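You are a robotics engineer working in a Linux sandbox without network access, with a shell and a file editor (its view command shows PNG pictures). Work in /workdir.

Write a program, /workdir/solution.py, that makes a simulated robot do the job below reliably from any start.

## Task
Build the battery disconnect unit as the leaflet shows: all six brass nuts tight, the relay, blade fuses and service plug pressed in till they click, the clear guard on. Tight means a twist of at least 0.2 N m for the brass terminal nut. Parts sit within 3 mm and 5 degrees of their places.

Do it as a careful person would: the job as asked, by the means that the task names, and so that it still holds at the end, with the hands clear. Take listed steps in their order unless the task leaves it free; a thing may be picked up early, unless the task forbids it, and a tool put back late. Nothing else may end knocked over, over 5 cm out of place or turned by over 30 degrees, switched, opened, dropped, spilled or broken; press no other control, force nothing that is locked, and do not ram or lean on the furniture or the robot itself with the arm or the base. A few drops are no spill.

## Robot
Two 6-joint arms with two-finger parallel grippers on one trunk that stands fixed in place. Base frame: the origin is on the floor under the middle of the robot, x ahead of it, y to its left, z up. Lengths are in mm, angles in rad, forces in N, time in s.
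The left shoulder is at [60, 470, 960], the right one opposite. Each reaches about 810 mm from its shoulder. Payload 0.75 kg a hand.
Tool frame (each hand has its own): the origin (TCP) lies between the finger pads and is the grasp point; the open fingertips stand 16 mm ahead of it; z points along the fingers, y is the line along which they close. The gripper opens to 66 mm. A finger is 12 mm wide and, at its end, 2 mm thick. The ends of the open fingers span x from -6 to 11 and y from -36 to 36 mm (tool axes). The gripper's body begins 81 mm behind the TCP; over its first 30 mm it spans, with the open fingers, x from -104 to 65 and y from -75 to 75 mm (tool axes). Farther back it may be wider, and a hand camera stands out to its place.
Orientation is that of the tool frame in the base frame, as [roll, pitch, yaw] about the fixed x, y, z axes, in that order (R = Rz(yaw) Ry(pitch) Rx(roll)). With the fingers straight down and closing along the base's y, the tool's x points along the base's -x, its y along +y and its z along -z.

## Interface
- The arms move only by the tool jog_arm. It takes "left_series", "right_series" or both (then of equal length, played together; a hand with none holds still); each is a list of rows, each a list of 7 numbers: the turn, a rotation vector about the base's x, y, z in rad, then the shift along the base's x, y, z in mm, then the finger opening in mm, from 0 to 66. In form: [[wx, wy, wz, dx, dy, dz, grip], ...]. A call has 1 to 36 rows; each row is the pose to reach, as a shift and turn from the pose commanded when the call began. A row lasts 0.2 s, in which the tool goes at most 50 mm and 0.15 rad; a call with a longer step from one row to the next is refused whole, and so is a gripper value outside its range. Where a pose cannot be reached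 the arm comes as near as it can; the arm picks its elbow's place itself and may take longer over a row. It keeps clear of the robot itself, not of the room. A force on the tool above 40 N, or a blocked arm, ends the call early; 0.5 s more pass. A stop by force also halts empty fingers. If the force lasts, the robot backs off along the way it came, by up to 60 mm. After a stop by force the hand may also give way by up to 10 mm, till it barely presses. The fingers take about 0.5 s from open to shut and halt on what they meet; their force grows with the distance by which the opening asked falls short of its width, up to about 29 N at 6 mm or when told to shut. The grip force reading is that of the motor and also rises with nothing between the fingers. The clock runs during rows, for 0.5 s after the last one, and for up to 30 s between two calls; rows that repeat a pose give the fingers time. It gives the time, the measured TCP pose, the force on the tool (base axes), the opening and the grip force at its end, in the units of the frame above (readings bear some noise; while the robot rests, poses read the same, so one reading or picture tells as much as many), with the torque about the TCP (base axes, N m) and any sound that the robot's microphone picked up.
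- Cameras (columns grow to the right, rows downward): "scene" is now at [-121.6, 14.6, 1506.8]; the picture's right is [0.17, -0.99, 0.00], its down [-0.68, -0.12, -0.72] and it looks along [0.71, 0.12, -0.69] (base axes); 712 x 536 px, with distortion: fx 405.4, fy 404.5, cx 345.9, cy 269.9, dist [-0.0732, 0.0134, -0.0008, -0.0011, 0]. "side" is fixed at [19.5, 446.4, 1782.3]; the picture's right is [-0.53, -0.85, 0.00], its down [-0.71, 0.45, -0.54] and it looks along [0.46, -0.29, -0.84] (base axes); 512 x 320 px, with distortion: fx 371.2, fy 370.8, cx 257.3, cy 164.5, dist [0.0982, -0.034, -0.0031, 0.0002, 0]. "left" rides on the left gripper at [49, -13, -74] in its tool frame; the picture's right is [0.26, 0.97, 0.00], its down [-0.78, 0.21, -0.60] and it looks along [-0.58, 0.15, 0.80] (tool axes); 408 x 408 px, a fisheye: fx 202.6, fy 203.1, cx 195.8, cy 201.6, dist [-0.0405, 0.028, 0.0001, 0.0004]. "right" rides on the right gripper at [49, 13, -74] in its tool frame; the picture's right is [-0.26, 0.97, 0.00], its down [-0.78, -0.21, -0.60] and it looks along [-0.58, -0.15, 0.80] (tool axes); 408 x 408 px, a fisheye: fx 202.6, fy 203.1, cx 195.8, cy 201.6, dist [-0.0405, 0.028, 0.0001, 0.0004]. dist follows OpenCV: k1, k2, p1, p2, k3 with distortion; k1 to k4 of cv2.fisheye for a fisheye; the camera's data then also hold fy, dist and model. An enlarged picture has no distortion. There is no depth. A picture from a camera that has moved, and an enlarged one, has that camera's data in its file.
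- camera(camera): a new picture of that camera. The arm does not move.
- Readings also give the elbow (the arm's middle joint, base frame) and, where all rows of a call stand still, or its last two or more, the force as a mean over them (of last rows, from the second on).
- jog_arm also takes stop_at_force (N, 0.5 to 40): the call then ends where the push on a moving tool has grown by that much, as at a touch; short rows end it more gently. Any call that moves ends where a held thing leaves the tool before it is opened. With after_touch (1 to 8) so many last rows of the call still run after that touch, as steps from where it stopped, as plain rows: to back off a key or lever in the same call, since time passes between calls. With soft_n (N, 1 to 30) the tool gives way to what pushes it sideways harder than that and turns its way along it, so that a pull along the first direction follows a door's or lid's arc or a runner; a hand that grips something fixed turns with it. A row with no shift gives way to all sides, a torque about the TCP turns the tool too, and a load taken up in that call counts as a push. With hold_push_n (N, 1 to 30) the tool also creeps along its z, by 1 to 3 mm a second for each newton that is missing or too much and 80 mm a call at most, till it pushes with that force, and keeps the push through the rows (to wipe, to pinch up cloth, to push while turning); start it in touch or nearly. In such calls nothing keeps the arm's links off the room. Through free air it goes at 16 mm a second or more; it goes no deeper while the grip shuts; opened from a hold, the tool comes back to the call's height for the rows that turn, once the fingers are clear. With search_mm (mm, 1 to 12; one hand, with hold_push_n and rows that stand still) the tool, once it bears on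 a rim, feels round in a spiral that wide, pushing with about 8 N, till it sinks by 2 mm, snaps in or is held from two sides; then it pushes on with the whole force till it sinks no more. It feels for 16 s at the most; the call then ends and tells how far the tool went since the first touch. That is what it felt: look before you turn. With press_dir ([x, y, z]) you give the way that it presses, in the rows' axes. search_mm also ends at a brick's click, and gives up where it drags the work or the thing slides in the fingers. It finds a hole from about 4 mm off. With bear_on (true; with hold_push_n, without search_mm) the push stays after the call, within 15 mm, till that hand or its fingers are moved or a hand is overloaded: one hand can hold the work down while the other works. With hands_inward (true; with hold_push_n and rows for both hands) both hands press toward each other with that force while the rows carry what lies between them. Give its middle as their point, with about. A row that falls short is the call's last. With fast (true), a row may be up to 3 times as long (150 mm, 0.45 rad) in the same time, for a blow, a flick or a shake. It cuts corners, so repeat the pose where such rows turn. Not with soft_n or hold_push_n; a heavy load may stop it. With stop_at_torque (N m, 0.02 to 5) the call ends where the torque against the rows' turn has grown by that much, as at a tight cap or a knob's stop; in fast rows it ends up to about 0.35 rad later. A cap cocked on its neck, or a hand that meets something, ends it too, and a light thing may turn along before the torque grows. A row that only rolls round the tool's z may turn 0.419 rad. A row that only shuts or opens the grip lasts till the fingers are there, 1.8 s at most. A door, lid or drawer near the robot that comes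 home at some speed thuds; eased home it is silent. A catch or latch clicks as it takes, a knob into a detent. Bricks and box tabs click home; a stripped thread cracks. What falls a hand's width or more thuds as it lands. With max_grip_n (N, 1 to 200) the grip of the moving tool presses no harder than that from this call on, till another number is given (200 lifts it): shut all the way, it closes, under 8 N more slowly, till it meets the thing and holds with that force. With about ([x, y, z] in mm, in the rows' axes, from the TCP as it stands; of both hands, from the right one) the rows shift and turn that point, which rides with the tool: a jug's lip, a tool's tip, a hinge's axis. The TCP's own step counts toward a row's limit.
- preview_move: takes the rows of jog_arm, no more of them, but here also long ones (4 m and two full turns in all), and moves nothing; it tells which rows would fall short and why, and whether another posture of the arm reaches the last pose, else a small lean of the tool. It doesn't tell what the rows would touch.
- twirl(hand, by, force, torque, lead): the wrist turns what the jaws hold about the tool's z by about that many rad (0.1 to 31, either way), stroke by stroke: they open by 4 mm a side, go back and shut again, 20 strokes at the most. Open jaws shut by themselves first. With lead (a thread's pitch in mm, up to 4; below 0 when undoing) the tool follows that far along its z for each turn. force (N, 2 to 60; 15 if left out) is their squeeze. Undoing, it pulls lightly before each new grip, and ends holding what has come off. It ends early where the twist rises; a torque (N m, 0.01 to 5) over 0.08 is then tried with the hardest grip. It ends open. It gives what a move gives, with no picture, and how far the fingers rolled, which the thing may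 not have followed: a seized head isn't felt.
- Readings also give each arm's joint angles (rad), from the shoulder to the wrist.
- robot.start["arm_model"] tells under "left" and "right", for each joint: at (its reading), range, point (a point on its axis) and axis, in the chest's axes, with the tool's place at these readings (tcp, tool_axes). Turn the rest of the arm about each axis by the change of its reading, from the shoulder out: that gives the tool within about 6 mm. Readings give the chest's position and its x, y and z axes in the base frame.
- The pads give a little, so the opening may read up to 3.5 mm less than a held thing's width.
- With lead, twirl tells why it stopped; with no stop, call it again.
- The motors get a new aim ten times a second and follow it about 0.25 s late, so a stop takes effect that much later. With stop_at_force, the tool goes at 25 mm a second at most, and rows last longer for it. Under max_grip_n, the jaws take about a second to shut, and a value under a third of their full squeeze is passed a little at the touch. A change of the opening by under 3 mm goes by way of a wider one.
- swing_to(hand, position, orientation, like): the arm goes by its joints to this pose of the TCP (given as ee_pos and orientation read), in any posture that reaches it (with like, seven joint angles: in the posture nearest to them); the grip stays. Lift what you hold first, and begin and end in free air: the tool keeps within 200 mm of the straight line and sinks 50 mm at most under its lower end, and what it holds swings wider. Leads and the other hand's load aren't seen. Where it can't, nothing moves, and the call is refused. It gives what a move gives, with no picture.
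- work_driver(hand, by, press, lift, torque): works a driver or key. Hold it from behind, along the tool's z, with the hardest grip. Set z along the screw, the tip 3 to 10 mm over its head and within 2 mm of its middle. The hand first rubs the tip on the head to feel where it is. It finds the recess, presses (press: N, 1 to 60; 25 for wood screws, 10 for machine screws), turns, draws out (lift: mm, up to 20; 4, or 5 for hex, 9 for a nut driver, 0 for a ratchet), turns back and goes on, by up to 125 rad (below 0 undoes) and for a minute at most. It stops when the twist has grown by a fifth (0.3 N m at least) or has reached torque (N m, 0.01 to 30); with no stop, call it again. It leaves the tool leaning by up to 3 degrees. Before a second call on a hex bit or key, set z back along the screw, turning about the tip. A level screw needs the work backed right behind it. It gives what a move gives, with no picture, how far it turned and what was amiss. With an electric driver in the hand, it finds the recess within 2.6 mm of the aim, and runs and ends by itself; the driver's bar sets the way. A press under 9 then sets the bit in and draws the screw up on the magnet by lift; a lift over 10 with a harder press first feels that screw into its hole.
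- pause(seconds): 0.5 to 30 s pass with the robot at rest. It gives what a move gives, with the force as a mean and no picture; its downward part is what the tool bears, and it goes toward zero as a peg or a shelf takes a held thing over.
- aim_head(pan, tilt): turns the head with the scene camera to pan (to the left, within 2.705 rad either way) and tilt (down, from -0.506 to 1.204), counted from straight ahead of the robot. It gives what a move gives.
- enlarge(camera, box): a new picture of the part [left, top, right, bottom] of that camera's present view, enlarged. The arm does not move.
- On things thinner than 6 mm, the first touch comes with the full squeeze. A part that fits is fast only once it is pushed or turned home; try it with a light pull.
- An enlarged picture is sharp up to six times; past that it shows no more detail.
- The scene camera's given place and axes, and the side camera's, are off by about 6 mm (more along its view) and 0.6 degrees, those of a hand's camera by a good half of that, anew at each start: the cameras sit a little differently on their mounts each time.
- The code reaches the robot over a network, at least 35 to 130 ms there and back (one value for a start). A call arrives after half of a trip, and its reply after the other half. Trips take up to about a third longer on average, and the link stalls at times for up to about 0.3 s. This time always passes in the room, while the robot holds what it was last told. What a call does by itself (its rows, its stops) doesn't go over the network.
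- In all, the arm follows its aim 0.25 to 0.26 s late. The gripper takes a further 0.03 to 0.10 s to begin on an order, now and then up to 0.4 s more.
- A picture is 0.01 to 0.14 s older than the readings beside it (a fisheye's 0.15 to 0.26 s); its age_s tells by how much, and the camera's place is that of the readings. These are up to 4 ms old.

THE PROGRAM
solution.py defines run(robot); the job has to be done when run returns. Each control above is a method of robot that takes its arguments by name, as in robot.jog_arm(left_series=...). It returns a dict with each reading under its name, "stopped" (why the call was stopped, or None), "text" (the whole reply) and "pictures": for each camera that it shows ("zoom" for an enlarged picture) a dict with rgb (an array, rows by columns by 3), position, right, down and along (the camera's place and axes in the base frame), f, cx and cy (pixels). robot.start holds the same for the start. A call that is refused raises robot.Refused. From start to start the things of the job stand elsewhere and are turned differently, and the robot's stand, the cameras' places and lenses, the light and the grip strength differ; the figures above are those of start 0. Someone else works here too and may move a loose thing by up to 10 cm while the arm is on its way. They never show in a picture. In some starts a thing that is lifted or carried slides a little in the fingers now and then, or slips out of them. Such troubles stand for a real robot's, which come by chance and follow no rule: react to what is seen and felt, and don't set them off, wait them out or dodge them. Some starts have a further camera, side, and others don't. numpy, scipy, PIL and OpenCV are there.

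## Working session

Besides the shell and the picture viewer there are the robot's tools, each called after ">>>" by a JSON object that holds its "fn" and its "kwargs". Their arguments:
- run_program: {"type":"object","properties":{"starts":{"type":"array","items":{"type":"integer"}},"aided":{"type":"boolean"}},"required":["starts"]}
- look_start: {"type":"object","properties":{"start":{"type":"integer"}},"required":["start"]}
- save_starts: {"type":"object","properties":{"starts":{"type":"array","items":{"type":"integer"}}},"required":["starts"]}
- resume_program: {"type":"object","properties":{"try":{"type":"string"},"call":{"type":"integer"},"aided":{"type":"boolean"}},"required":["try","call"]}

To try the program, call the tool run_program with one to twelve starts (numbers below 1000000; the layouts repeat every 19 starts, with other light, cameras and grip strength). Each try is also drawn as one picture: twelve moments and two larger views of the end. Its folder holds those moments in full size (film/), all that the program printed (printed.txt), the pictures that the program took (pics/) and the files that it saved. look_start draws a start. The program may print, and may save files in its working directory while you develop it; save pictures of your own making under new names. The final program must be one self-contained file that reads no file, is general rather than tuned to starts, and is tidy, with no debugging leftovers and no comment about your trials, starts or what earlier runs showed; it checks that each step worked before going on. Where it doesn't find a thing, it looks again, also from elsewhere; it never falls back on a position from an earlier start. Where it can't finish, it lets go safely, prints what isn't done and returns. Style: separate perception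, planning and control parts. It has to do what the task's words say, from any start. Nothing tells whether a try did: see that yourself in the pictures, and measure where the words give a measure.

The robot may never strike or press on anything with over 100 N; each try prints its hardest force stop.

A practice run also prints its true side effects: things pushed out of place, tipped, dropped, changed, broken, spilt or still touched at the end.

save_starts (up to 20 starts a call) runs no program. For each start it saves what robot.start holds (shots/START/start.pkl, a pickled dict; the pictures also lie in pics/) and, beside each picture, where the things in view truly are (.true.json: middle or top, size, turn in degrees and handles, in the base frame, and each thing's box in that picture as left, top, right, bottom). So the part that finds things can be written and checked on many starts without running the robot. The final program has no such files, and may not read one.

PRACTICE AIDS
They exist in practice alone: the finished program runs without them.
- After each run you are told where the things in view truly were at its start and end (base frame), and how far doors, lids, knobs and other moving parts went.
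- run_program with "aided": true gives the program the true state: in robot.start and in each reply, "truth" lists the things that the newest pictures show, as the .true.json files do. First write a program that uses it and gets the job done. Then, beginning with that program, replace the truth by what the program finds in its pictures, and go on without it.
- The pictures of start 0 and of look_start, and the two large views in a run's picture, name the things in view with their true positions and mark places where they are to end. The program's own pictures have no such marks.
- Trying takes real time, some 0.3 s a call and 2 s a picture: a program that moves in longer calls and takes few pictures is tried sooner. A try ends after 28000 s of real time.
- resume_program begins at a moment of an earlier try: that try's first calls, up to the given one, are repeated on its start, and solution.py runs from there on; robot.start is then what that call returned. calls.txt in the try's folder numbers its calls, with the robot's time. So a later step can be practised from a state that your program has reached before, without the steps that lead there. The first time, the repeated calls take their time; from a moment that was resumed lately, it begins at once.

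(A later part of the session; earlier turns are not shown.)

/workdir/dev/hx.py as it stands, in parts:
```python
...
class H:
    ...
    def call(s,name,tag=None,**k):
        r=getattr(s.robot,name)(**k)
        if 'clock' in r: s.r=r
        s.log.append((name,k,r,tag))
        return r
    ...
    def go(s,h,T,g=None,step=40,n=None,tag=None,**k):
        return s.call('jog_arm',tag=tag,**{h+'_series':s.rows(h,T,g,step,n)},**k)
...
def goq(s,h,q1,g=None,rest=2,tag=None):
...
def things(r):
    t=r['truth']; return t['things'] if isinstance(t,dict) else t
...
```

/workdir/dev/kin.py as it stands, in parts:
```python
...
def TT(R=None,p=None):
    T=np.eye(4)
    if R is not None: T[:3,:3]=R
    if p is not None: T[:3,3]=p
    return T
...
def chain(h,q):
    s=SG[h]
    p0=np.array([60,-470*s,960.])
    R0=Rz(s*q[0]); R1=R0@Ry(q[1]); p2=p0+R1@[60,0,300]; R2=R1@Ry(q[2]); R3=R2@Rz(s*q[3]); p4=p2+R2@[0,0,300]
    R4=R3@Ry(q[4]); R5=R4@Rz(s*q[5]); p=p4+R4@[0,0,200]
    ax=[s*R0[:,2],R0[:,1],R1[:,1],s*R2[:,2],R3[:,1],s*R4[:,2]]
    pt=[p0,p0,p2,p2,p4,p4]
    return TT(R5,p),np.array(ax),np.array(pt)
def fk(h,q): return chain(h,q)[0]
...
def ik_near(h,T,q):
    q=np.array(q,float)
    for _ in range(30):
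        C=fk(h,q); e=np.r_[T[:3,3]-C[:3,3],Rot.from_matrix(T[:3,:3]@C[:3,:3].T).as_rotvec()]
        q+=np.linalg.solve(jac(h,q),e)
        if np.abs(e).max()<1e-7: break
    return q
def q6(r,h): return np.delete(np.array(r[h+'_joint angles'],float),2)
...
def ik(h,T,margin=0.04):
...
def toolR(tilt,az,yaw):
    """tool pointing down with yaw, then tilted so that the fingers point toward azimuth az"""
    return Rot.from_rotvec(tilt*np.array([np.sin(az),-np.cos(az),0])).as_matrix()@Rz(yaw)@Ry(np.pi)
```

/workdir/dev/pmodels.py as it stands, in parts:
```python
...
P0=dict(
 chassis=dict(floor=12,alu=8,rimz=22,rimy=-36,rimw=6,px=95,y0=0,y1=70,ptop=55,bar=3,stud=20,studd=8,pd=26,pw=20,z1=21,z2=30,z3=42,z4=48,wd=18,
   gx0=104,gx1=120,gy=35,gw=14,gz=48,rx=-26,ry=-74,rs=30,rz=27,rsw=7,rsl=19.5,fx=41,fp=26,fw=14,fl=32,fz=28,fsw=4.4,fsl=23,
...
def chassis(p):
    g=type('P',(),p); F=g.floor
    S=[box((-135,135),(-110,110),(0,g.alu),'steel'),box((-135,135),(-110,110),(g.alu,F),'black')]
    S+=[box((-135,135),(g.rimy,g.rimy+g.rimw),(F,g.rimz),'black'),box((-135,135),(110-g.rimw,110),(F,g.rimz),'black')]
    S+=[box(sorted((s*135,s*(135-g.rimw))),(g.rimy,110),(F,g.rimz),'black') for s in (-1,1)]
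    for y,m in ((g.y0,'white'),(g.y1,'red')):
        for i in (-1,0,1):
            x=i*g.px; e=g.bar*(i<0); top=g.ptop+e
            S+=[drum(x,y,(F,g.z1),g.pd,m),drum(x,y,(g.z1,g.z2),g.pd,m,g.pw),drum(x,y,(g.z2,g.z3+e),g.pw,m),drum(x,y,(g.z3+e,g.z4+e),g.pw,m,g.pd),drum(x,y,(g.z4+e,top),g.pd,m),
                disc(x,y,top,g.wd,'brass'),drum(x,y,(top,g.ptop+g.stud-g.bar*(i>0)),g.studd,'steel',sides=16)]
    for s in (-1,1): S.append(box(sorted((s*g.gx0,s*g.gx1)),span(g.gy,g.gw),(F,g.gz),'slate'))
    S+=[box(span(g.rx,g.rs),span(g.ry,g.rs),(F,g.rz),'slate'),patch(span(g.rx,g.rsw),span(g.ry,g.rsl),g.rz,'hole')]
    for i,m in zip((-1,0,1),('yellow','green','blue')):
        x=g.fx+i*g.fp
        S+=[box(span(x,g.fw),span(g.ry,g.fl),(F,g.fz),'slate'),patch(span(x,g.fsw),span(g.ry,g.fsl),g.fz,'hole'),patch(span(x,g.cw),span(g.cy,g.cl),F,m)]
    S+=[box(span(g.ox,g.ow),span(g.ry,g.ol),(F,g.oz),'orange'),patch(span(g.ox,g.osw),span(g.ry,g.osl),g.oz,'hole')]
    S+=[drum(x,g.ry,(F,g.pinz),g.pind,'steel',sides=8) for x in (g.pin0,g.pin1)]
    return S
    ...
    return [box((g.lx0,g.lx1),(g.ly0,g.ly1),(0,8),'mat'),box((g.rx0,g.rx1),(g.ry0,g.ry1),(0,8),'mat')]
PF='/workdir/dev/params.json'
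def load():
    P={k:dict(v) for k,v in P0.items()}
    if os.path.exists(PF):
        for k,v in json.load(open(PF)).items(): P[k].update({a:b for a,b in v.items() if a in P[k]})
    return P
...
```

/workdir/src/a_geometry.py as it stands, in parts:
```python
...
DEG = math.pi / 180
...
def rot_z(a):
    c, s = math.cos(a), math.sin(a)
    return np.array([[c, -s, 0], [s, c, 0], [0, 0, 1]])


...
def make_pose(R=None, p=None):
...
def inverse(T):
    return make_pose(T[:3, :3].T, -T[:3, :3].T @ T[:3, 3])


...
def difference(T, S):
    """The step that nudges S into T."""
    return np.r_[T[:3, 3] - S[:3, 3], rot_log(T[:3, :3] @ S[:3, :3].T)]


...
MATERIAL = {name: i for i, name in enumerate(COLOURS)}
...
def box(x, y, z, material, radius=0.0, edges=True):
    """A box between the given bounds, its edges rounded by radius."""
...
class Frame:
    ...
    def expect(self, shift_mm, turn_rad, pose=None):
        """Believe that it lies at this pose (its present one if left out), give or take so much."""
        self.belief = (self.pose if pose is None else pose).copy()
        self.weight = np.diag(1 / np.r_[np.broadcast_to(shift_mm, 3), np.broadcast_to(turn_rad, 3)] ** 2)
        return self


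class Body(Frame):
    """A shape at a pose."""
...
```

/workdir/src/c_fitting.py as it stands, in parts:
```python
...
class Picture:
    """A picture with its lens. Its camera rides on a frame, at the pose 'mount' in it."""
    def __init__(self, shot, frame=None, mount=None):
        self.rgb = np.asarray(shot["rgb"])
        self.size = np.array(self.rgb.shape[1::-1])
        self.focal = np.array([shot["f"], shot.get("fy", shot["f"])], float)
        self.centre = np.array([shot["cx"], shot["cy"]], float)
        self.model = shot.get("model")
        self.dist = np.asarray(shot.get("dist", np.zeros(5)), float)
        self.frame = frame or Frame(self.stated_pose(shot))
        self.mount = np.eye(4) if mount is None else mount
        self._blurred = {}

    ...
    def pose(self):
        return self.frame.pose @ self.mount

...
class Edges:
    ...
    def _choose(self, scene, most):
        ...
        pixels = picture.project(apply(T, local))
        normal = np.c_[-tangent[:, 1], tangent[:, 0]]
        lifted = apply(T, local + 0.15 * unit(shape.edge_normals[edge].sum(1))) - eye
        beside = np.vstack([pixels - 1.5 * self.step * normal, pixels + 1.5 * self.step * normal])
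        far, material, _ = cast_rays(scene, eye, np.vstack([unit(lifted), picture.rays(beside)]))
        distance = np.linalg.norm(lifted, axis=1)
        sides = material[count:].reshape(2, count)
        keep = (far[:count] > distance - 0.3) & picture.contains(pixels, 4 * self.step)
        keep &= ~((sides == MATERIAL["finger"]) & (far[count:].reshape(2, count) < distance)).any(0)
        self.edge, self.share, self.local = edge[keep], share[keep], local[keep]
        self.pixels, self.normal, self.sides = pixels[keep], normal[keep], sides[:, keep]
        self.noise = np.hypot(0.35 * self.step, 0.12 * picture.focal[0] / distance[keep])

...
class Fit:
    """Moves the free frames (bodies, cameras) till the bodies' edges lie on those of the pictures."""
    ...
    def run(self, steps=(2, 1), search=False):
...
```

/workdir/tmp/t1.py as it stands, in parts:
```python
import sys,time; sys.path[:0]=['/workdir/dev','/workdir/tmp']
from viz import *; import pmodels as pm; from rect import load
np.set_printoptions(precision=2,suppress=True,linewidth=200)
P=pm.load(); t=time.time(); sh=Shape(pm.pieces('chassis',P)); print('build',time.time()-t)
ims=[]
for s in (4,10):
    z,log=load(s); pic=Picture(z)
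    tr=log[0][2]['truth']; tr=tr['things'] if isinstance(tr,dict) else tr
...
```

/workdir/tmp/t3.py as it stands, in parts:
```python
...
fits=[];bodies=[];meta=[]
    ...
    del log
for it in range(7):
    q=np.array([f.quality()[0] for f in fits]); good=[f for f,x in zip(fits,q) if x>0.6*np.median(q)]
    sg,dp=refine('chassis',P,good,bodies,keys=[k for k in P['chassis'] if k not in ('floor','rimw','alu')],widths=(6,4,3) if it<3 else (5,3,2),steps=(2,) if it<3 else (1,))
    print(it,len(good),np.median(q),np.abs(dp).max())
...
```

View /workdir/tmp/a.png

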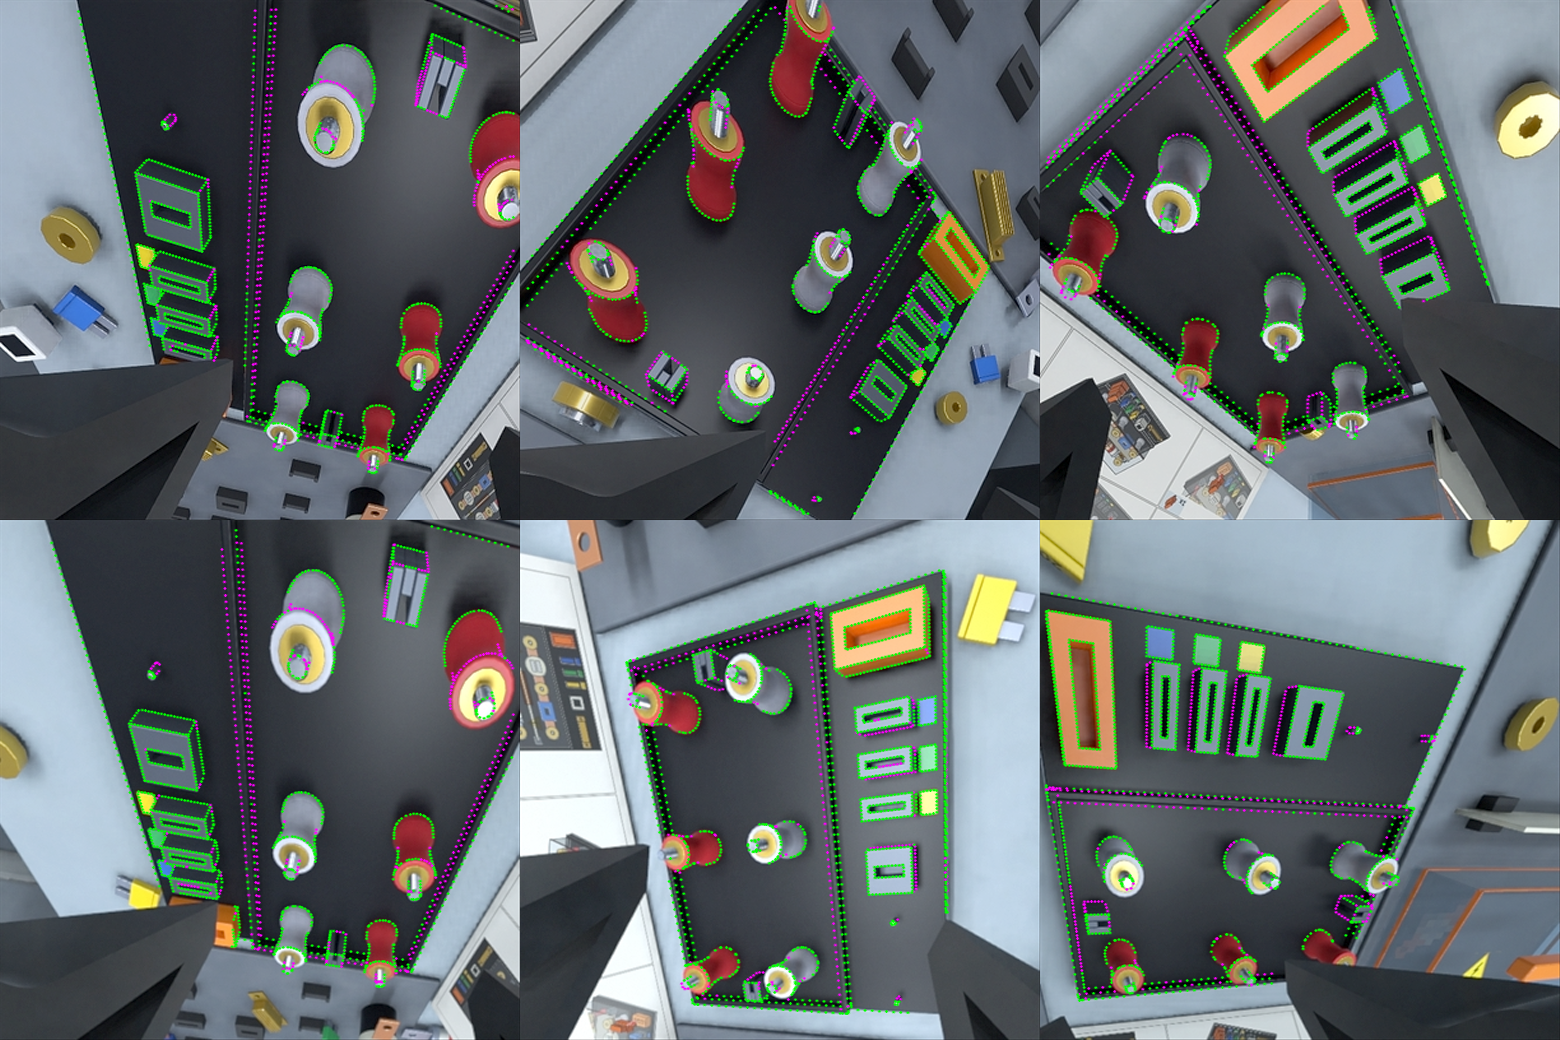

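```bash
cd /workdir; export OPENBLAS_NUM_THREADS=1; python3 - <<'EOF'
import json
s=open('src/c_fitting.py').read()
s=s.replace("""        keep &= ~((sides == MATERIAL["finger"])""","""        keep &= (sides != MATERIAL["black"]).any(0)
        keep &= ~((sides == MATERIAL["finger"])""")
open('src/c_fitting.py','w').write(s)
s=open('dev/pmodels.py').read()
s=s.replace("chassis=dict(floor=12,","chassis=dict(hx=135,hy=110,z0=0,ax=135,ay=110,floor=12,")
a=s.index("    S=[box((-135,135),(-110,110),(0,g.alu)"); b=s.index("    for y,m in ((g.y0")
s=s[:a]+"""    S=[box((-g.ax,g.ax),(-g.ay,g.ay),(g.z0,g.alu),'steel'),box((-g.hx,g.hx),(-g.hy,g.hy),(g.alu,F),'black',1.5)]
    S+=[box((-g.hx,g.hx),(g.rimy,g.rimy+g.rimw),(F-3,g.rimz),'black',1.5),box((-g.hx,g.hx),(g.hy-g.rimw,g.hy),(F-3,g.rimz),'black',1.5)]
    S+=[box(sorted((s*g.hx,s*(g.hx-g.rimw))),(g.rimy,g.hy),(F-3,g.rimz),'black',1.5) for s in (-1,1)]
"""+s[b:]
open('dev/pmodels.py','w').write(s)
json.dump({'chassis':dict(floor=16,alu=10,rimz=25,rimy=-37,rimw=5,px=95,y0=0,y1=72,ptop=59,bar=3,stud=16,studd=7.5,pd=26,pw=20,z1=23,z2=32,z3=43,z4=52,wd=18,gx0=104.5,gx1=119.5,gy=36,gw=13.5,gz=41.5,rx=-26,ry=-75,rs=30,rz=31.5,rsw=7.3,rsl=19.2,fx=40,fp=26,fw=14,fl=32.5,fz=31.5,fsw=4.1,fsl=23.2,ox=108,ow=28,ol=52,oz=35.5,osw=11,osl=37,pin0=-122,pin1=-62,pind=3,pinz=26.5,cy=-99,cw=14,cl=10)},open('dev/params.json','w'))
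s=open('tmp/t3.py').read()
s=s.replace("('floor','rimw','alu')","('floor','rimw','px','rimy','z4')").replace("range(7)","range(4)").replace("it<3","it<1")
s=s.replace("for it in range(4):","""from rect import load
for s in (0,4,8,10):
    z,log=load(s); pic=Picture(z); c=[t for t in things(log[0][2]) if 'chassis' in t['name']][0]
    b=Body(sh,make_pose(rot_z(c['yaw']*DEG),c['centre'][:2]+[740])).expect(8,[.01,.01,.02]); bodies.append(b)
    fits.append(Fit([(pic,b)],[b],[b],most=3000).run((4,2,1),search=True))
for it in range(4):""")
s+="""
out=[]
for (s,h,r,C,pa,pb,hand,b),f in zip(meta,fits):
    T0=hand.pose.copy(); Fit([(pa,b)],[hand],[b,hand],most=800).run((1,1)); Ta=hand.pose.copy(); Fit([(pb,b)],[hand],[b,hand],most=800).run((1,1)); Tb=hand.pose.copy()
    out.append((s,h,{k:v for k,v in r.items() if k!='pictures'},C,T0,pa.mount,Ta,Tb))
pickle.dump(out,open('tmp/cal.pkl','wb'))
d=np.array([difference(inverse(o[7]@o[5])@o[6]@o[5],np.eye(4)) for o in out])*[1,1,1,57.3,57.3,57.3]; print('fisheye vs zoom',np.median(d,0),d.std(0))
"""
open('tmp/t3.py','w').write(s)
EOF
python3 tmp/t3.py 2>&1 | tail -12 | cut -c1-1200
cat > tmp/t4.py <<'EOF'
import sys,pickle; sys.path[:0]=['/workdir/dev','/workdir/src']
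from a_geometry import *; import kin
np.set_printoptions(precision=1,suppress=True,linewidth=200)
out=pickle.load(open('tmp/cal.pkl','rb'))
for s,h,r,C,T,M,Ta,Tb in out[:52]:
    P=kin.pose(r,h); q=kin.q6(r,h)
    print(s,h[0],np.array2string(q,precision=2,floatmode='fixed'),P[:3,3].round(),difference(T,P)*[1,1,1,57.3,57.3,57.3])
EOF
python3 tmp/t4.py
```

```text
0 108 0.468726384724123 2.7973506509035677
1 108 0.5001811830938273 0.9740959527369824
2 108 0.5209489676206657 0.25437319341650727
3 108 0.5458561223570507 1.7283799722229503
{'hx': 133.77, 'hy': 108.78, 'z0': 0.71, 'ax': 132.39, 'ay': 108.11, 'floor': 16, 'alu': 10.94, 'rimz': 25.83, 'rimy': -37, 'rimw': 5, 'px': 95, 'y0': -0.05, 'y1': 72.08, 'ptop': 59.16, 'bar': 3.1, 'stud': 15.96, 'studd': 6.9, 'pd': 24.29, 'pw': 19.52, 'z1': 25.91, 'z2': 31.32, 'z3': 45.38, 'z4': 52, 'wd': 17.77, 'gx0': 104.41, 'gx1': 119.76, 'gy': 36.06, 'gw': 13.38, 'gz': 41.61, 'rx': -26.02, 'ry': -74.98, 'rs': 29.51, 'rz': 31.42, 'rsw': 7.22, 'rsl': 19.08, 'fx': 39.98, 'fp': 25.99, 'fw': 13.68, 'fl': 32.52, 'fz': 31.47, 'fsw': 4.1, 'fsl': 23.18, 'ox': 107.96, 'ow': 27.87, 'ol': 51.94, 'oz': 35.47, 'osw': 11.0, 'osl': 37.03, 'pin0': -122.23, 'pin1': -62.09, 'pind': 2.52, 'pinz': 26.43, 'cy': -98.93, 'cw': 14.15, 'cl': 10.07}
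fisheye vs zoom [ 0.1  -0.11 -0.18 -0.13  0.1  -0.  ] [0.88 0.81 0.49 0.14 0.15 0.1 ]
11 l [ 0.76  0.45  1.14 -0.06  1.56 -2.08] [417. 146. 997.] [-1.1  3.6  3.9 -2.3  3.   5.5]
11 l [ 0.32  0.45  1.39  0.19  1.14 -1.70] [530. 278. 933.] [ 0.7  1.2  3.9 -3.5  2.7  5.7]
11 l [ 0.33  0.53  1.26  0.46  1.31 -1.45] [514. 227. 945.] [ 2.   1.1  8.1 -2.6  3.4  5. ]
11 l [ 0.39  0.57  1.19  0.31  1.25 -1.33] [533. 211. 937.] [ 1.   1.2  6.9 -2.8  3.1  5.3]
11 l [ 0.76  0.62  0.86  0.06  1.66 -1.17] [429. 102. 996.] [-0.1  3.6  5.5 -2.1  2.9  5.1]
11 l [ 0.91  0.77  0.75 -0.65  1.62 -0.95] [492. 109. 988.] [ 0.2  6.  -2.6 -4.1  1.1  4.9]
11 l [ 0.77  0.35  1.32 -0.01  1.53 -0.87] [381. 163. 990.] [-0.2  1.7  3.7 -1.9  2.4  5.7]
11 l [ 0.46  0.27  1.74  0.66  0.75 -0.73] [466. 175. 945.] [ 5.5  2.5  7.2 -3.5  4.2  5.1]
11 l [ 0.70  0.40  1.35 -0.10  1.27 -0.41] [449. 168. 965.] [ 0.5  2.2  2.1 -2.7  2.3  5.9]
11 l [ 0.69  0.39  1.42 -0.05  1.27 -0.20] [431. 176. 944.] [ 0.4  1.7  2.9 -2.2  2.2  6. ]
11 l [ 0.60  0.50  1.27 -0.08  1.35 -0.14] [474. 202. 935.] [ 1.1  1.7  2.7 -2.2  1.8  5.9]
11 l [ 0.73  0.18  1.70 -0.28  1.07  0.07] [418. 213. 964.] [ 0.2  3.4  0.7 -3.   1.7  6.4]
11 l [ 0.82  0.70  0.85 -0.06  1.47  0.44] [453.  67. 961.] [ 2.   4.3  3.4 -2.   2.7  5.3]
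11 l [0.73 0.52 1.26 0.13 1.28 0.66] [425. 114. 928.] [ 3.2  2.9  5.1 -1.2  3.2  5.7]
11 l [ 0.66  0.33  1.82 -0.19  0.42  0.85] [477. 169. 893.] [ 5.8  8.   1.3 -3.4  3.4  6.6]
11 l [0.65 0.76 0.74 0.02 1.69 0.90] [487. 140. 956.] [ 1.6  3.9  4.1 -1.2  2.2  5.1]
11 l [ 0.72  0.33  1.57 -0.04  1.16  0.95] [406. 176. 929.] [ 2.   3.5  3.5 -1.6  2.6  6.3]
11 l [ 1.05  0.91  0.43 -0.48  2.11  0.99] [378.  74. 995.] [ 2.1  5.3  2.  -1.5  0.7  4.7]
11 l [ 0.81  0.39  1.37 -0.20  1.39  1.02] [408. 162. 965.] [ 1.4  4.4  2.9 -1.6  2.1  6.1]
11 l [ 0.90  0.56  1.14 -0.24  1.37  1.29] [419.  89. 950.] [ 2.   5.7  2.2 -1.9  2.5  6. ]
11 l [0.42 0.34 1.64 0.70 0.75 1.55] [503. 176. 953.] [ 4.6  5.2  5.3 -3.4  4.8  4.4]
11 l [0.17 0.33 1.75 0.75 1.15 1.72] [455. 275. 923.] [ 5.2  3.4  7.5 -2.4  4.3  4.5]
11 l [0.12 0.24 1.87 0.93 1.11 1.84] [446. 277. 946.] [ 5.9  3.8  8.8 -3.   4.5  4. ]
11 l [ 0.78  0.17  1.68 -0.02  0.87  1.91] [403. 133. 979.] [ 2.1  7.1  1.6 -2.5  4.2  5.8]
11 l [0.48 0.55 1.27 0.41 1.00 2.48] [527. 148. 936.] [ 1.5  5.4  4.7 -2.9  4.6  4.7]
11 l [ 0.83  0.74  0.90 -0.24  1.58  2.70] [453. 110. 929.] [-0.6  6.3  2.5 -1.9  2.4  5.9]
11 r [ 1.08  0.85  0.80 -0.48  0.99 -2.52] [442.  75. 934.] [ 0.  -3.3 -0.3 -0.   0.2 -1.2]
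11 r [ 0.68  0.34  1.74  0.43  0.51 -2.42] [ 444. -104.  917.] [-4.5  1.1 -2.  -0.4  1.  -0.2]
11 r [ 0.65  0.29  1.76  0.34  0.46 -2.13] [ 463. -124.  937.] [-4.1  1.8 -2.5 -0.2  1.  -0.2]
11 r [ 0.62  0.73  0.82  0.42  1.45 -1.80] [479. -70. 972.] [-4.9 -0.   0.4 -1.   0.8 -0.4]
11 r [ 0.76  0.27  1.91  0.81  0.50 -1.47] [368. -82. 909.] [-4.5  4.3  1.  -0.   1.1  0.3]
11 r [ 0.49  0.68  1.21  0.86  1.13 -1.37] [493. -84. 922.] [-4.4  3.1  1.2 -0.4  1.1  0.4]
11 r [ 0.99  0.83  0.67 -0.29  1.42 -1.15] [437.   5. 954.] [-3.1 -0.  -0.9 -0.3  0.3 -1.1]
11 r [ 0.56  0.51  1.30  0.61  0.97 -1.00] [488. -86. 965.] [-3.9  3.3  0.2 -0.3  1.   0. ]
11 r [ 0.85  0.52  1.12 -0.07  1.19 -0.93] [438. -56. 982.] [-2.4  1.2 -0.9 -0.4  0.6 -0.8]
11 r [ 0.90  0.46  1.41 -0.38  0.58 -0.93] [469. -23. 971.] [-1.7  1.5 -1.8 -0.1  0.7 -0.7]
11 r [ 0.56  0.27  1.63  0.72  1.13 -0.67] [ 385. -126.  979.] [-2.   2.8  1.5 -0.4  1.1  0.2]
11 r [ 0.89  0.60  0.93  0.24  1.50 -0.48] [363. -20. 994.] [-2.1  1.3  0.7 -0.7  0.6 -0.5]
11 r [ 0.89  0.40  1.51 -0.42  0.81 -0.35] [445. -86. 942.] [-0.6  2.2 -1.3 -0.   0.3 -0.8]
11 r [ 0.93  0.70  0.92 -0.06  1.14 -0.30] [433.  16. 950.] [-1.6  2.2  0.6 -0.3  0.5 -0.8]
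11 r [ 0.80  0.83  0.58  0.22  1.68 -0.07] [425. -32. 975.] [-1.1  1.9 -0.1 -0.7  0.5 -0.7]
11 r [0.73 0.42 1.33 0.34 1.21 0.12] [397. -81. 970.] [ 0.2  2.7  0.7 -0.6  0.8 -0.4]
11 r [0.73 0.38 1.43 0.58 1.11 0.23] [372. -56. 981.] [-0.1  2.6  0.2 -0.5  0.9 -0.1]
11 r [0.72 0.18 1.85 0.82 0.63 0.65] [371. -81. 971.] [0.5 2.3 0.3 0.1 0.9 0.2]
11 r [ 1.01  0.73  1.02 -0.49  0.87  0.63] [462.  37. 936.] [ 0.7  2.3  1.6  0.2  0.2 -0.9]
11 r [0.84 0.44 1.59 0.27 0.56 0.70] [411. -37. 904.] [ 0.8  2.4  1.  -0.2  0.8 -0.2]
11 r [ 1.09  0.64  0.86 -0.29  1.48  0.74] [368.  -1. 998.] [ 1.1  1.7  1.2 -0.  -0.1 -1. ]
11 r [0.71 0.64 1.18 0.64 1.06 1.06] [431. -14. 935.] [ 1.1  0.8 -1.3 -0.4  0.7 -0.1]
11 r [0.71 0.17 1.90 0.58 0.56 1.16] [ 386. -114.  946.] [ 1.3  0.7  0.6 -0.1  0.9 -0. ]
11 r [1.04 0.61 1.03 0.18 1.22 1.32] [324.  42. 963.] [ 2.3  0.5  0.3 -0.5  0.5 -0.6]
11 r [0.81 0.48 1.55 0.48 0.66 1.44] [400. -29. 898.] [ 1.5  0.1 -1.1 -0.1  0.8 -0.2]
11 r [ 0.99  0.82  0.79 -0.10  1.26  1.48] [410.  33. 916.] [ 2.6  0.3  1.6 -0.4  0.2 -0.9]
```

```bash
cd /workdir; export OPENBLAS_NUM_THREADS=1; sed -i 's/self.centre = np.array(\[shot\["cx"\], shot\["cy"\]\], float)/self.centre = np.array([shot["cx"], shot["cy"]], float) - 0.5/' src/c_fitting.py; python3 tmp/t3.py 2>&1 | tail -1; cat > tmp/t4.py <<'EOF'
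import sys,pickle; sys.path[:0]=['/workdir/dev','/workdir/src']
from a_geometry import *; import kin
np.set_printoptions(precision=2,suppress=True,linewidth=200)
out=pickle.load(open('tmp/cal.pkl','rb'))
def grav(h,q):
    T,ax,pt=kin.chain(h,q)
    ms=[(0.8,(pt[1]+pt[2])/2,1),(0.6,(pt[2]*0.4+pt[4]*0.6),2),(0.7,T[:3,3]-110*T[:3,2]-15*T[:3,0],5)]
    return np.array([sum(ax[i]@np.cross(p-pt[i],[0,0,-9.81*m])/1000 for m,p,j in ms if j>=i) for i in range(6)])
for g in range(4):
    D=out[26*g:26*g+26]; h=D[0][1]; print('==',D[0][0],h)
    rows=[]
    for s,h,r,C,T,M,Ta,Tb in D:
        P=kin.pose(r,h); q=kin.q6(r,h); J=kin.jac(h,q); e=difference(T,P); R=P[:3,:3]; tau=grav(h,q)
        qc=kin.ik_near(h,C,q)
        Z=np.zeros((3,3)); Jp=J*np.r_[1,1,1,0,0,0][:,None]; Jr=J*np.r_[0,0,0,1,1,1][:,None]
        F=dict(joint=J,jp=Jp,jr=Jr,mountp=np.r_[R,Z],mountr=np.r_[np.array([np.cross(R[:,i],-R@M[:3,3]) for i in range(3)]).T,R],basep=np.r_[np.eye(3),Z],baser=np.r_[Z,np.eye(3)],
               flex=(J*tau)[:,1:5],flexp=(Jp*tau)[:,1:5],flexr=(Jr*tau)[:,1:5],gain=J*q,gainp=Jp*q,gainr=Jr*q,back=J*np.sign(qc-q),sg=(J*np.tanh(tau/0.05))[:,3:],
               sin=np.c_[J*np.sin(q),J*np.cos(q)],lin=np.r_[np.kron(np.eye(3),P[:3,3]),np.zeros((3,9))],linr=np.r_[np.zeros((3,9)),np.kron(np.eye(3),P[:3,3])])
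        rows.append((e,F))
    W=np.r_[1,1,1,300,300,300]
    for names in (['joint','mountp','mountr'],['joint','mountp','mountr','basep','baser'],['joint','mountp','mountr','basep','flex'],['jp','jr','mountp','mountr','basep'],['joint','mountp','mountr','basep','baser','flex'],['joint','mountp','mountr','basep','baser','flex','sg'],['joint','mountp','mountr','basep','baser','flex','back'],['joint','mountp','mountr','basep','baser','flex','gain'],['joint','mountp','mountr','basep','baser','flex','sin'],['jp','jr','mountp','mountr','basep','flexp','flexr'],['jp','jr','mountp','mountr','basep','flexp','flexr','lin','linr','baser']):
        A=np.vstack([np.hstack([F[n] for n in names])*W[:,None] for e,F in rows]); b=np.concatenate([e*W for e,F in rows])
        x=np.linalg.lstsq(A,b,rcond=1e-7)[0]; res=(b-A@x).reshape(-1,6)/W
        k=np.sqrt(len(b)/(len(b)-np.linalg.matrix_rank(A)))
        print('  ',A.shape[1],res.std(0)*[1,1,1,57.3,57.3,57.3]*k,' '.join(names))
EOF
python3 tmp/t4.py
```

```text
fisheye vs zoom [ 0.24  0.06 -0.43 -0.06  0.   -0.01] [0.77 0.86 0.54 0.15 0.13 0.09]
== 11 left
   12 [0.54 0.66 0.69 0.17 0.22 0.08] joint mountp mountr
   18 [0.31 0.23 0.3  0.06 0.07 0.03] joint mountp mountr basep baser
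   19 [0.49 0.32 0.49 0.09 0.07 0.07] joint mountp mountr basep flex
   21 [0.3  0.24 0.27 0.11 0.07 0.07] jp jr mountp mountr basep
   22 [0.32 0.24 0.3  0.06 0.07 0.03] joint mountp mountr basep baser flex
   25 [0.31 0.22 0.31 0.06 0.07 0.03] joint mountp mountr basep baser flex sg
   28 [0.33 0.23 0.3  0.06 0.07 0.03] joint mountp mountr basep baser flex back
   28 [0.3  0.2  0.3  0.06 0.07 0.04] joint mountp mountr basep baser flex gain
   34 [0.31 0.21 0.31 0.06 0.07 0.04] joint mountp mountr basep baser flex sin
   29 [0.31 0.21 0.27 0.09 0.07 0.07] jp jr mountp mountr basep flexp flexr
   50 [0.28 0.19 0.21 0.05 0.06 0.03] jp jr mountp mountr basep flexp flexr lin linr baser
== 11 right
   12 [0.35 0.27 0.55 0.08 0.05 0.04] joint mountp mountr
   18 [0.21 0.22 0.43 0.06 0.05 0.03] joint mountp mountr basep baser
   19 [0.24 0.24 0.5  0.06 0.05 0.04] joint mountp mountr basep flex
   21 [0.18 0.23 0.42 0.07 0.06 0.03] jp jr mountp mountr basep
   22 [0.2  0.21 0.43 0.06 0.05 0.03] joint mountp mountr basep baser flex
   25 [0.2  0.21 0.44 0.06 0.05 0.03] joint mountp mountr basep baser flex sg
   28 [0.2  0.21 0.41 0.06 0.05 0.03] joint mountp mountr basep baser flex back
   28 [0.2  0.21 0.44 0.06 0.05 0.03] joint mountp mountr basep baser flex gain
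   34 [0.2  0.19 0.44 0.06 0.05 0.03] joint mountp mountr basep baser flex sin
   29 [0.18 0.21 0.42 0.06 0.05 0.04] jp jr mountp mountr basep flexp flexr
   50 [0.19 0.23 0.42 0.06 0.05 0.03] jp jr mountp mountr basep flexp flexr lin linr baser
== 13 left
   12 [0.83 0.88 1.43 0.16 0.16 0.11] joint mountp mountr
   18 [0.31 0.35 1.38 0.14 0.14 0.06] joint mountp mountr basep baser
   19 [0.35 0.42 1.34 0.13 0.12 0.06] joint mountp mountr basep flex
   21 [0.27 0.38 1.36 0.14 0.14 0.05] jp jr mountp mountr basep
   22 [0.33 0.36 1.35 0.13 0.12 0.06] joint mountp mountr basep baser flex
   25 [0.34 0.37 1.37 0.13 0.12 0.06] joint mountp mountr basep baser flex sg
   28 [0.37 0.35 1.26 0.13 0.12 0.05] joint mountp mountr basep baser flex back
   28 [0.37 0.38 1.22 0.12 0.11 0.05] joint mountp mountr basep baser flex gain
   34 [0.31 0.37 1.22 0.12 0.11 0.05] joint mountp mountr basep baser flex sin
   29 [0.26 0.36 1.33 0.14 0.12 0.06] jp jr mountp mountr basep flexp flexr
   50 [0.25 0.41 1.3  0.13 0.11 0.07] jp jr mountp mountr basep flexp flexr lin linr baser
== 13 right
   12 [0.52 0.55 0.47 0.07 0.08 0.12] joint mountp mountr
   18 [0.25 0.26 0.4  0.07 0.05 0.09] joint mountp mountr basep baser
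   19 [0.23 0.26 0.39 0.07 0.06 0.09] joint mountp mountr basep flex
   21 [0.24 0.25 0.39 0.07 0.06 0.09] jp jr mountp mountr basep
   22 [0.24 0.26 0.39 0.07 0.05 0.09] joint mountp mountr basep baser flex
   25 [0.25 0.27 0.39 0.07 0.05 0.09] joint mountp mountr basep baser flex sg
   28 [0.26 0.27 0.38 0.07 0.06 0.09] joint mountp mountr basep baser flex back
   28 [0.24 0.27 0.38 0.07 0.05 0.09] joint mountp mountr basep baser flex gain
   34 [0.24 0.27 0.39 0.07 0.05 0.09] joint mountp mountr basep baser flex sin
   29 [0.25 0.26 0.38 0.07 0.06 0.09] jp jr mountp mountr basep flexp flexr
   50 [0.27 0.29 0.37 0.06 0.05 0.09] jp jr mountp mountr basep flexp flexr lin linr baser
```

```bash
cd /workdir; export OPENBLAS_NUM_THREADS=1
cat > tmp/t5.py <<'EOF'
import sys,pickle; sys.path[:0]=['/workdir/dev','/workdir/src']
from a_geometry import *; import kin
np.set_printoptions(precision=0,suppress=True,linewidth=200)
out=pickle.load(open('tmp/cal.pkl','rb'))
prev=None
for s,h,r,C,T,M,Ta,Tb in out[:14]+out[26:40]:
    P=kin.pose(r,h); q=kin.q6(r,h); qc=kin.ik_near(h,C,q)
    if prev is not None: print(s,h[0],'move',1000*(qc-prev),'qc-q',1000*(qc-q),'pos',np.array2string(C[:3,3]-P[:3,3],precision=1),r[h+'_ft_force'])
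    prev=qc
Q=np.array([kin.q6(o[2],o[1]) for o in out])
for st in (2*np.pi/4096,np.radians(0.1),0.002,0.0015): print(st,np.array2string(np.abs(np.exp(2j*np.pi*Q[:26]/st).mean(0)),precision=2))
EOF
python3 tmp/t5.py
cat > solution.py <<'EOF'
import sys; sys.path.insert(0,'/workdir/dev')
from hx import *
def run(robot):
    h=H(robot); hand='left'
    np.set_printoptions(precision=1,suppress=True,linewidth=200)
    def show(t):
        q=q6(h.r,hand); qc=ik_near(hand,h.C[hand],q)
        print(t,h.r['clock'],'qc-q',1000*(qc-q),'pos',h.C[hand][:3,3]-pose(h.r,hand)[:3,3],h.r[hand+'_ft_force'])
    q=ik(hand,TT(toolR(0.2,-0.7,0),[480,150,900]))
    h.goq(hand,q,rest=0); show('move')
    for t in (0.5,0.5,1,2,4): h.call('pause',seconds=t); show('pause')
    for d in ([0,0,30],[0,0,-30],[-30,0,0],[30,0,0],[0,30,0],[0,-30,0]):
        T=h.C[hand].copy(); T[:3,3]+=d; h.go(hand,T,n=3); show(d)
        for n in (1,3,8): h.go(hand,T,n=n); show('   still')
    # dither: decaying wiggle of all joints about the aim
    for amp in (0.03,0.02,0.015):
      for d in ([0,0,30],[0,0,-30],[-30,0,0],[30,0,0]):
        T=h.C[hand].copy(); T[:3,3]+=d; C=h.C[hand]; q=ik(hand,T); rows=[]
        for k in range(8):
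            S=fk(hand,q+amp*(1-k/7)*(-1)**k*np.array([0.2,0.6,-1,0.5,0.6,0.5]))
            rows.append([float(v) for v in np.r_[Rot.from_matrix(S[:3,:3]@C[:3,:3].T).as_rotvec(),S[:3,3]-C[:3,3],66]])
        rows=[[0,0,0]+d+[66]]+rows
        h.call('jog_arm',left_series=rows); h.C[hand]=T; show(('dither',amp,d))
    # single joint steps
    for j in range(6):
        for st in (30,-4,-4,-4,-4,-4,-4,-4):
            q=ik(hand,h.C[hand]); q[j]+=st/1000; h.go(hand,fk(hand,q),n=1); show(('joint',j,st))
EOF
```

```text
11 l move [-439.   -7.  232.  240. -413.  398.] qc-q [  9. -17.  19. -20. -42.  18.] pos [ 3.  -1.2  2.3] [9.9, -3.8, 4.7]
11 l move [   6.   86. -134.  273.  189.  235.] qc-q [  9. -11.  17. -11. -28.   7.] pos [ 0.7 -2.4 -0.5] [-18.5, 6.0, -2.4]
11 l move [  70.   46.  -76. -157.  -68.  125.] qc-q [ 11.  -9.  16. -23. -33.  15.] pos [ 1.9 -2.  -1.3] [-18.5, 8.4, -0.1]
11 l move [ 366.   54. -324. -250.  422.  156.] qc-q [ 11.  -7.  13. -26. -20.   7.] pos [ 1.1 -1.2 -0.7] [-12.7, 11.1, -5.4]
11 l move [ 149.  154. -104. -708.  -39.  236.] qc-q [  8.  -5.  25. -25. -21.  27.] pos [ 0.9 -1.2 -2.1] [-17.0, 21.9, -4.5]
11 l move [-149. -456.  578.  650.  -95.   66.] qc-q [  4. -41.  27. -14. -29.  11.] pos [-0.5  2.1  9.6] [15.1, -15.6, 3.2]
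11 l move [-304.  -72.  396.  665. -769.  142.] qc-q [  3. -31.   6. -12. -14.  14.] pos [ 1.4 -0.1 12.8] [16.2, -8.7, -2.9]
11 l move [ 245.  170. -412. -774.  535.  328.] qc-q [  9.  15. -13. -24.   2.  19.] pos [ 2.4 -2.2 -2.7] [-12.9, 13.1, -3.8]
11 l move [-17. -50.  92.  64.  -9. 211.] qc-q [  1. -31.   5. -12.  -5.  19.] pos [ 1.1  0.6 12.7] [15.1, -13.2, -0.7]
11 l move [ -86.  150. -159.  -26.   92.   57.] qc-q [  4.   9.  -7. -14.   3.  16.] pos [ 2.   0.2 -2.9] [-17.0, 10.5, -3.5]
11 l move [ 135. -356.  434. -209. -279.  207.] qc-q [  8. -28.   5. -17.  -1.  18.] pos [-0.6 -0.8 11.2] [13.9, -12.1, 0.5]
11 l move [  77.  550. -866.  240.  405.  359.] qc-q [  1.   8. -17.   1.  12.   5.] pos [ 0.5 -1.4 -0. ] [-17.2, 20.2, -6.0]
11 l move [-101. -214.  427.  196. -193.  208.] qc-q [ -7. -33.  -0.   8.   1.  -6.] pos [ 2.   0.6 16.7] [17.7, -15.5, 0.1]
11 r move [  354.   333.  -408.  -622.  -371. -3163.] qc-q [ -4. -24.  51.  -4. -71.  10.] pos [1.2 3.9 1.8] [-12.1, -23.0, -0.8]
11 r move [-391. -516.  912.  982. -462.   43.] qc-q [ -2. -31.  31.  60. -58. -54.] pos [ 2.2  1.5 11.7] [12.8, 11.2, -1.5]
11 r move [ -25.  -47.   24. -131.  -63.  324.] qc-q [  4. -28.  29.  24. -66. -20.] pos [ 2.6  1.1 11.1] [12.9, 10.0, -2.6]
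11 r move [ -35.  439. -917.   62.  996.  340.] qc-q [  1. -27.  53.   4. -60. -10.] pos [1.6 2.1 0.1] [-22.4, -14.9, -5.7]
11 r move [ 152. -457. 1049.  392. -933.  333.] qc-q [ 13. -27.  16.   8. -46.  -0.] pos [ 1.2  2.9 10. ] [11.4, 10.2, -3.8]
11 r move [-281.  430. -698.   44.  639.   97.] qc-q [  3.  -9.  12.  -1. -35.  -4.] pos [3.7 1.3 0.2] [-18.8, -7.4, -0.2]
11 r move [  508.   132.  -500. -1174.   270.   253.] qc-q [  8. -23.  53. -22. -59.  24.] pos [ 0.8  3.6 -0.6] [-15.2, -24.9, -6.3]
11 r move [-426. -341.  600.  910. -435.  131.] qc-q [ 10. -47.  27. -11. -47.  12.] pos [ 0.7  1.1 17.4] [18.7, 12.4, 0.7]
11 r move [ 293.   49. -183. -703.  226.   81.] qc-q [ 13.  -5.  22. -33. -39.  23.] pos [ 1.1  3.7 -2.3] [-13.0, -16.9, -5.6]
11 r move [  39.  -89.  290. -346. -620.   53.] qc-q [ 10. -34.  26. -71. -44.  72.] pos [-0.6  3.1 18.4] [14.5, 16.3, -0.3]
11 r move [-336. -179.  213. 1162.  564.  192.] qc-q [ 11. -27.  11.  -9. -31.   8.] pos [0.  2.2 7.3] [7.2, 5.5, -3.0]
11 r move [ 331.  347. -699. -491.  373.  185.] qc-q [ 10.  -6.  12. -18. -25.   2.] pos [ 0.5  2.8 -1.6] [-14.4, -19.1, -8.0]
11 r move [   5. -216.  579. -701. -685.  187.] qc-q [ 13. -28.  16. -57. -26.  55.] pos [ 1.2  2.9 13.6] [12.9, 15.7, 0.3]
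11 r move [  38.  334. -611.  397.  340.   15.] qc-q [ 11.   7.  -7. -27. -15.  26.] pos [ 1.   5.1 -1.3] [-15.2, -20.2, -5.5]
0.0015339807878856412 [0.4  0.22 0.25 0.15 0.27 0.13]
0.0017453292519943296 [0.62 0.46 0.62 0.55 0.57 0.64]
0.002 [0.23 0.   0.15 0.08 0.08 0.  ]
0.0015 [0.17 0.34 0.23 0.04 0.27 0.21]
```

>>> {"fn": "run_program", "kwargs": {"starts": [11]}}

```text
start 11: the program ran to its end; ended at 113 s after 90 calls; force stops 0; side effects: none; picture: runs/007_start11/film.png
truly, at the start (base frame, mm): disconnect unit chassis middle [503.0, 125.0, 778.0], turned -90.0 degrees; contactor middle [603.0, -112.0, 773.0], turned -90.0 degrees; contactor middle [669.0, -314.0, 770.0], turned -171.0 degrees; main fuse middle [333.0, -77.0, 761.0], turned 77.0 degrees; current sensor middle [339.0, -328.0, 756.0], turned -4.0 degrees; barrier plate middle [469.0, 430.0, 780.0], turned -90.0 degrees; precharge resistor middle [415.0, -65.0, 757.0], turned 141.0 degrees; clear touch guard middle [568.0, 495.0, 795.0], turned -96.0 degrees; brass terminal nut middle [371.0, 544.0, 756.0], turned 104.0 degrees; brass terminal nut middle [564.0, 274.0, 752.0], turned 7.0 degrees; brass terminal nut middle [421.0, 561.0, 756.0], turned 162.0 degrees; brass terminal nut middle [308.0, 386.0, 752.0], turned 160.0 degrees; brass terminal nut middle [358.0, 106.0, 748.0], turned 81.0 degrees; brass terminal nut middle [302.0, 213.0, 748.0], turned 152.0 degrees; precharge relay middle [308.0, 26.0, 758.0], turned 26.0 degrees; yellow blade fuse middle [461.0, -375.0, 755.0], turned -20.0 degrees
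truly, at the end (base frame, mm): disconnect unit chassis middle [503.0, 125.0, 778.0], turned -90.0 degrees; contactor middle [603.0, -112.0, 773.0], turned -90.0 degrees; contactor middle [669.0, -314.0, 770.0], turned -171.0 degrees; main fuse middle [333.0, -77.0, 761.0], turned 77.0 degrees; current sensor middle [339.0, -328.0, 756.0], turned -4.0 degrees; barrier plate middle [469.0, 430.0, 780.0], turned -90.0 degrees; precharge resistor middle [415.0, -65.0, 757.0], turned 141.0 degrees; clear touch guard middle [568.0, 495.0, 795.0], turned -96.0 degrees; brass terminal nut middle [371.0, 544.0, 756.0], turned 104.0 degrees; brass terminal nut middle [564.0, 274.0, 752.0], turned 7.0 degrees; brass terminal nut middle [421.0, 561.0, 756.0], turned 162.0 degrees; brass terminal nut middle [308.0, 386.0, 752.0], turned 160.0 degrees; brass terminal nut middle [358.0, 106.0, 748.0], turned 81.0 degrees; brass terminal nut middle [302.0, 213.0, 748.0], turned 152.0 degrees; precharge relay middle [308.0, 26.0, 758.0], turned 26.0 degrees; yellow blade fuse middle [461.0, -375.0, 755.0], turned -20.0 degrees
30) 94.3 qc-q [ -1.9 -12.6 -16.   11.1   9.5  -1.8] pos [ 3.1 -3.  10.8] [-1.4, 1.0, -3.2]
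('joint', 3, -4) 95.1 qc-q [ -1.9 -12.6 -16.    5.1   9.5  -1.8] pos [ 3.5 -2.3 10.6] [2.4, -2.6, -2.0]
('joint', 3, -4) 95.9 qc-q [ -1.9 -12.6 -15.    4.1   5.5  -1.8] pos [ 3.2 -2.1  9.9] [-6.3, 4.2, -4.9]
('joint', 3, -4) 96.7 qc-q [ -1.9 -12.6 -13.    0.1   5.5  -1.8] pos [ 3.5 -1.5  9.7] [-3.5, 2.5, -4.0]
('joint', 3, -4) 97.5 qc-q [ -1.9 -10.6 -13.    0.1   5.5  -1.8] pos [ 3.5 -1.3  9.4] [-2.6, 0.6, -3.5]
('joint', 3, -4) 98.3 qc-q [ -1.9 -10.6 -13.   -1.9   5.5  -1.8] pos [ 3.7 -1.2  9.2] [-2.0, 0.8, -4.3]
('joint', 3, -4) 99.1 qc-q [ -1.9 -10.6 -13.   -0.9   5.5  -1.8] pos [ 3.6 -1.1  9.1] [0.0, -0.1, -1.6]
('joint', 3, -4) 99.9 qc-q [ -1.9 -10.6 -13.   -2.9   5.5  -1.8] pos [ 3.7 -0.9  9. ] [5.8, -5.6, -0.3]
('joint', 4, 30) 100.7 qc-q [ -1.9 -10.6 -13.    0.1  11.5  -1.8] pos [ 2.5 -0.7  8.7] [-0.2, -0.6, -4.7]
('joint', 4, -4) 101.6 qc-q [  0.1 -10.6 -11.    0.1   0.5  -1.8] pos [ 3.6 -2.   8.3] [-6.7, 4.7, -3.7]
('joint', 4, -4) 102.4 qc-q [  0.1 -10.6 -11.    4.1   3.5  -1.8] pos [ 2.8 -2.2  8.4] [6.6, -5.0, -0.6]
('joint', 4, -4) 103.2 qc-q [  0.1 -10.6 -11.    4.1   6.5  -1.8] pos [ 2.1 -1.8  7.9] [10.4, -7.9, 0.6]
('joint', 4, -4) 104.0 qc-q [  0.1 -10.6 -11.    4.1   4.5  -1.8] pos [ 2.6 -2.2  8.1] [4.9, -4.7, -0.6]
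('joint', 4, -4) 104.8 qc-q [  0.1 -10.6 -11.    4.1   7.5  -1.8] pos [ 2.2 -1.9  8.1] [10.6, -7.7, 0.5]
('joint', 4, -4) 105.6 qc-q [  0.1  -8.6 -11.    4.1   3.5  -1.8] pos [ 2.9 -2.4  8.3] [2.6, -2.0, -2.1]
('joint', 4, -4) 106.4 qc-q [  0.1  -8.6 -15.    4.1   7.5  -1.8] pos [ 2.7 -2.5  8.7] [12.0, -9.6, 0.6]
('joint', 5, 30) 107.2 qc-q [  0.1  -8.6 -15.    5.1   2.5   2.2] pos [ 3.3 -3.2  8.8] [-6.8, 5.6, -5.0]
('joint', 5, -4) 108.0 qc-q [ -1.9  -8.6 -13.    5.1   2.5  -3.8] pos [ 3.3 -2.9  8.5] [-3.3, 2.8, -3.2]
('joint', 5, -4) 108.8 qc-q [ -1.9  -8.6 -13.    5.1   2.5  -7.8] pos [ 3.2 -2.8  8.3] [-2.2, 2.3, -2.7]
('joint', 5, -4) 109.8 qc-q [ -1.9  -8.6 -18.    5.1  14.5  -6.8] pos [ 2.4 -2.2  9.2] [6.2, -5.0, -1.4]
('joint', 5, -4) 110.5 qc-q [ -1.9  -8.6 -18.    4.1  13.5  -4.8] pos [ 2.7 -2.2  9.2] [-0.8, 0.5, -3.9]
('joint', 5, -4) 111.3 qc-q [ -1.9  -8.6 -16.    4.1   9.5  -7.8] pos [ 3.3 -2.6  9.1] [-5.6, 4.8, -4.5]
('joint', 5, -4) 112.1 qc-q [ -1.9  -8.6 -16.    5.1   9.5  -9.8] pos [ 3.1 -2.7  8.9] [-2.7, 1.9, -3.4]
('joint', 5, -4) 112.9 qc-q [ -1.9  -8.6 -16.    5.1   9.5 -13.8] pos [ 2.9 -2.7  8.6] [-3.0, 1.1, -4.9]
```

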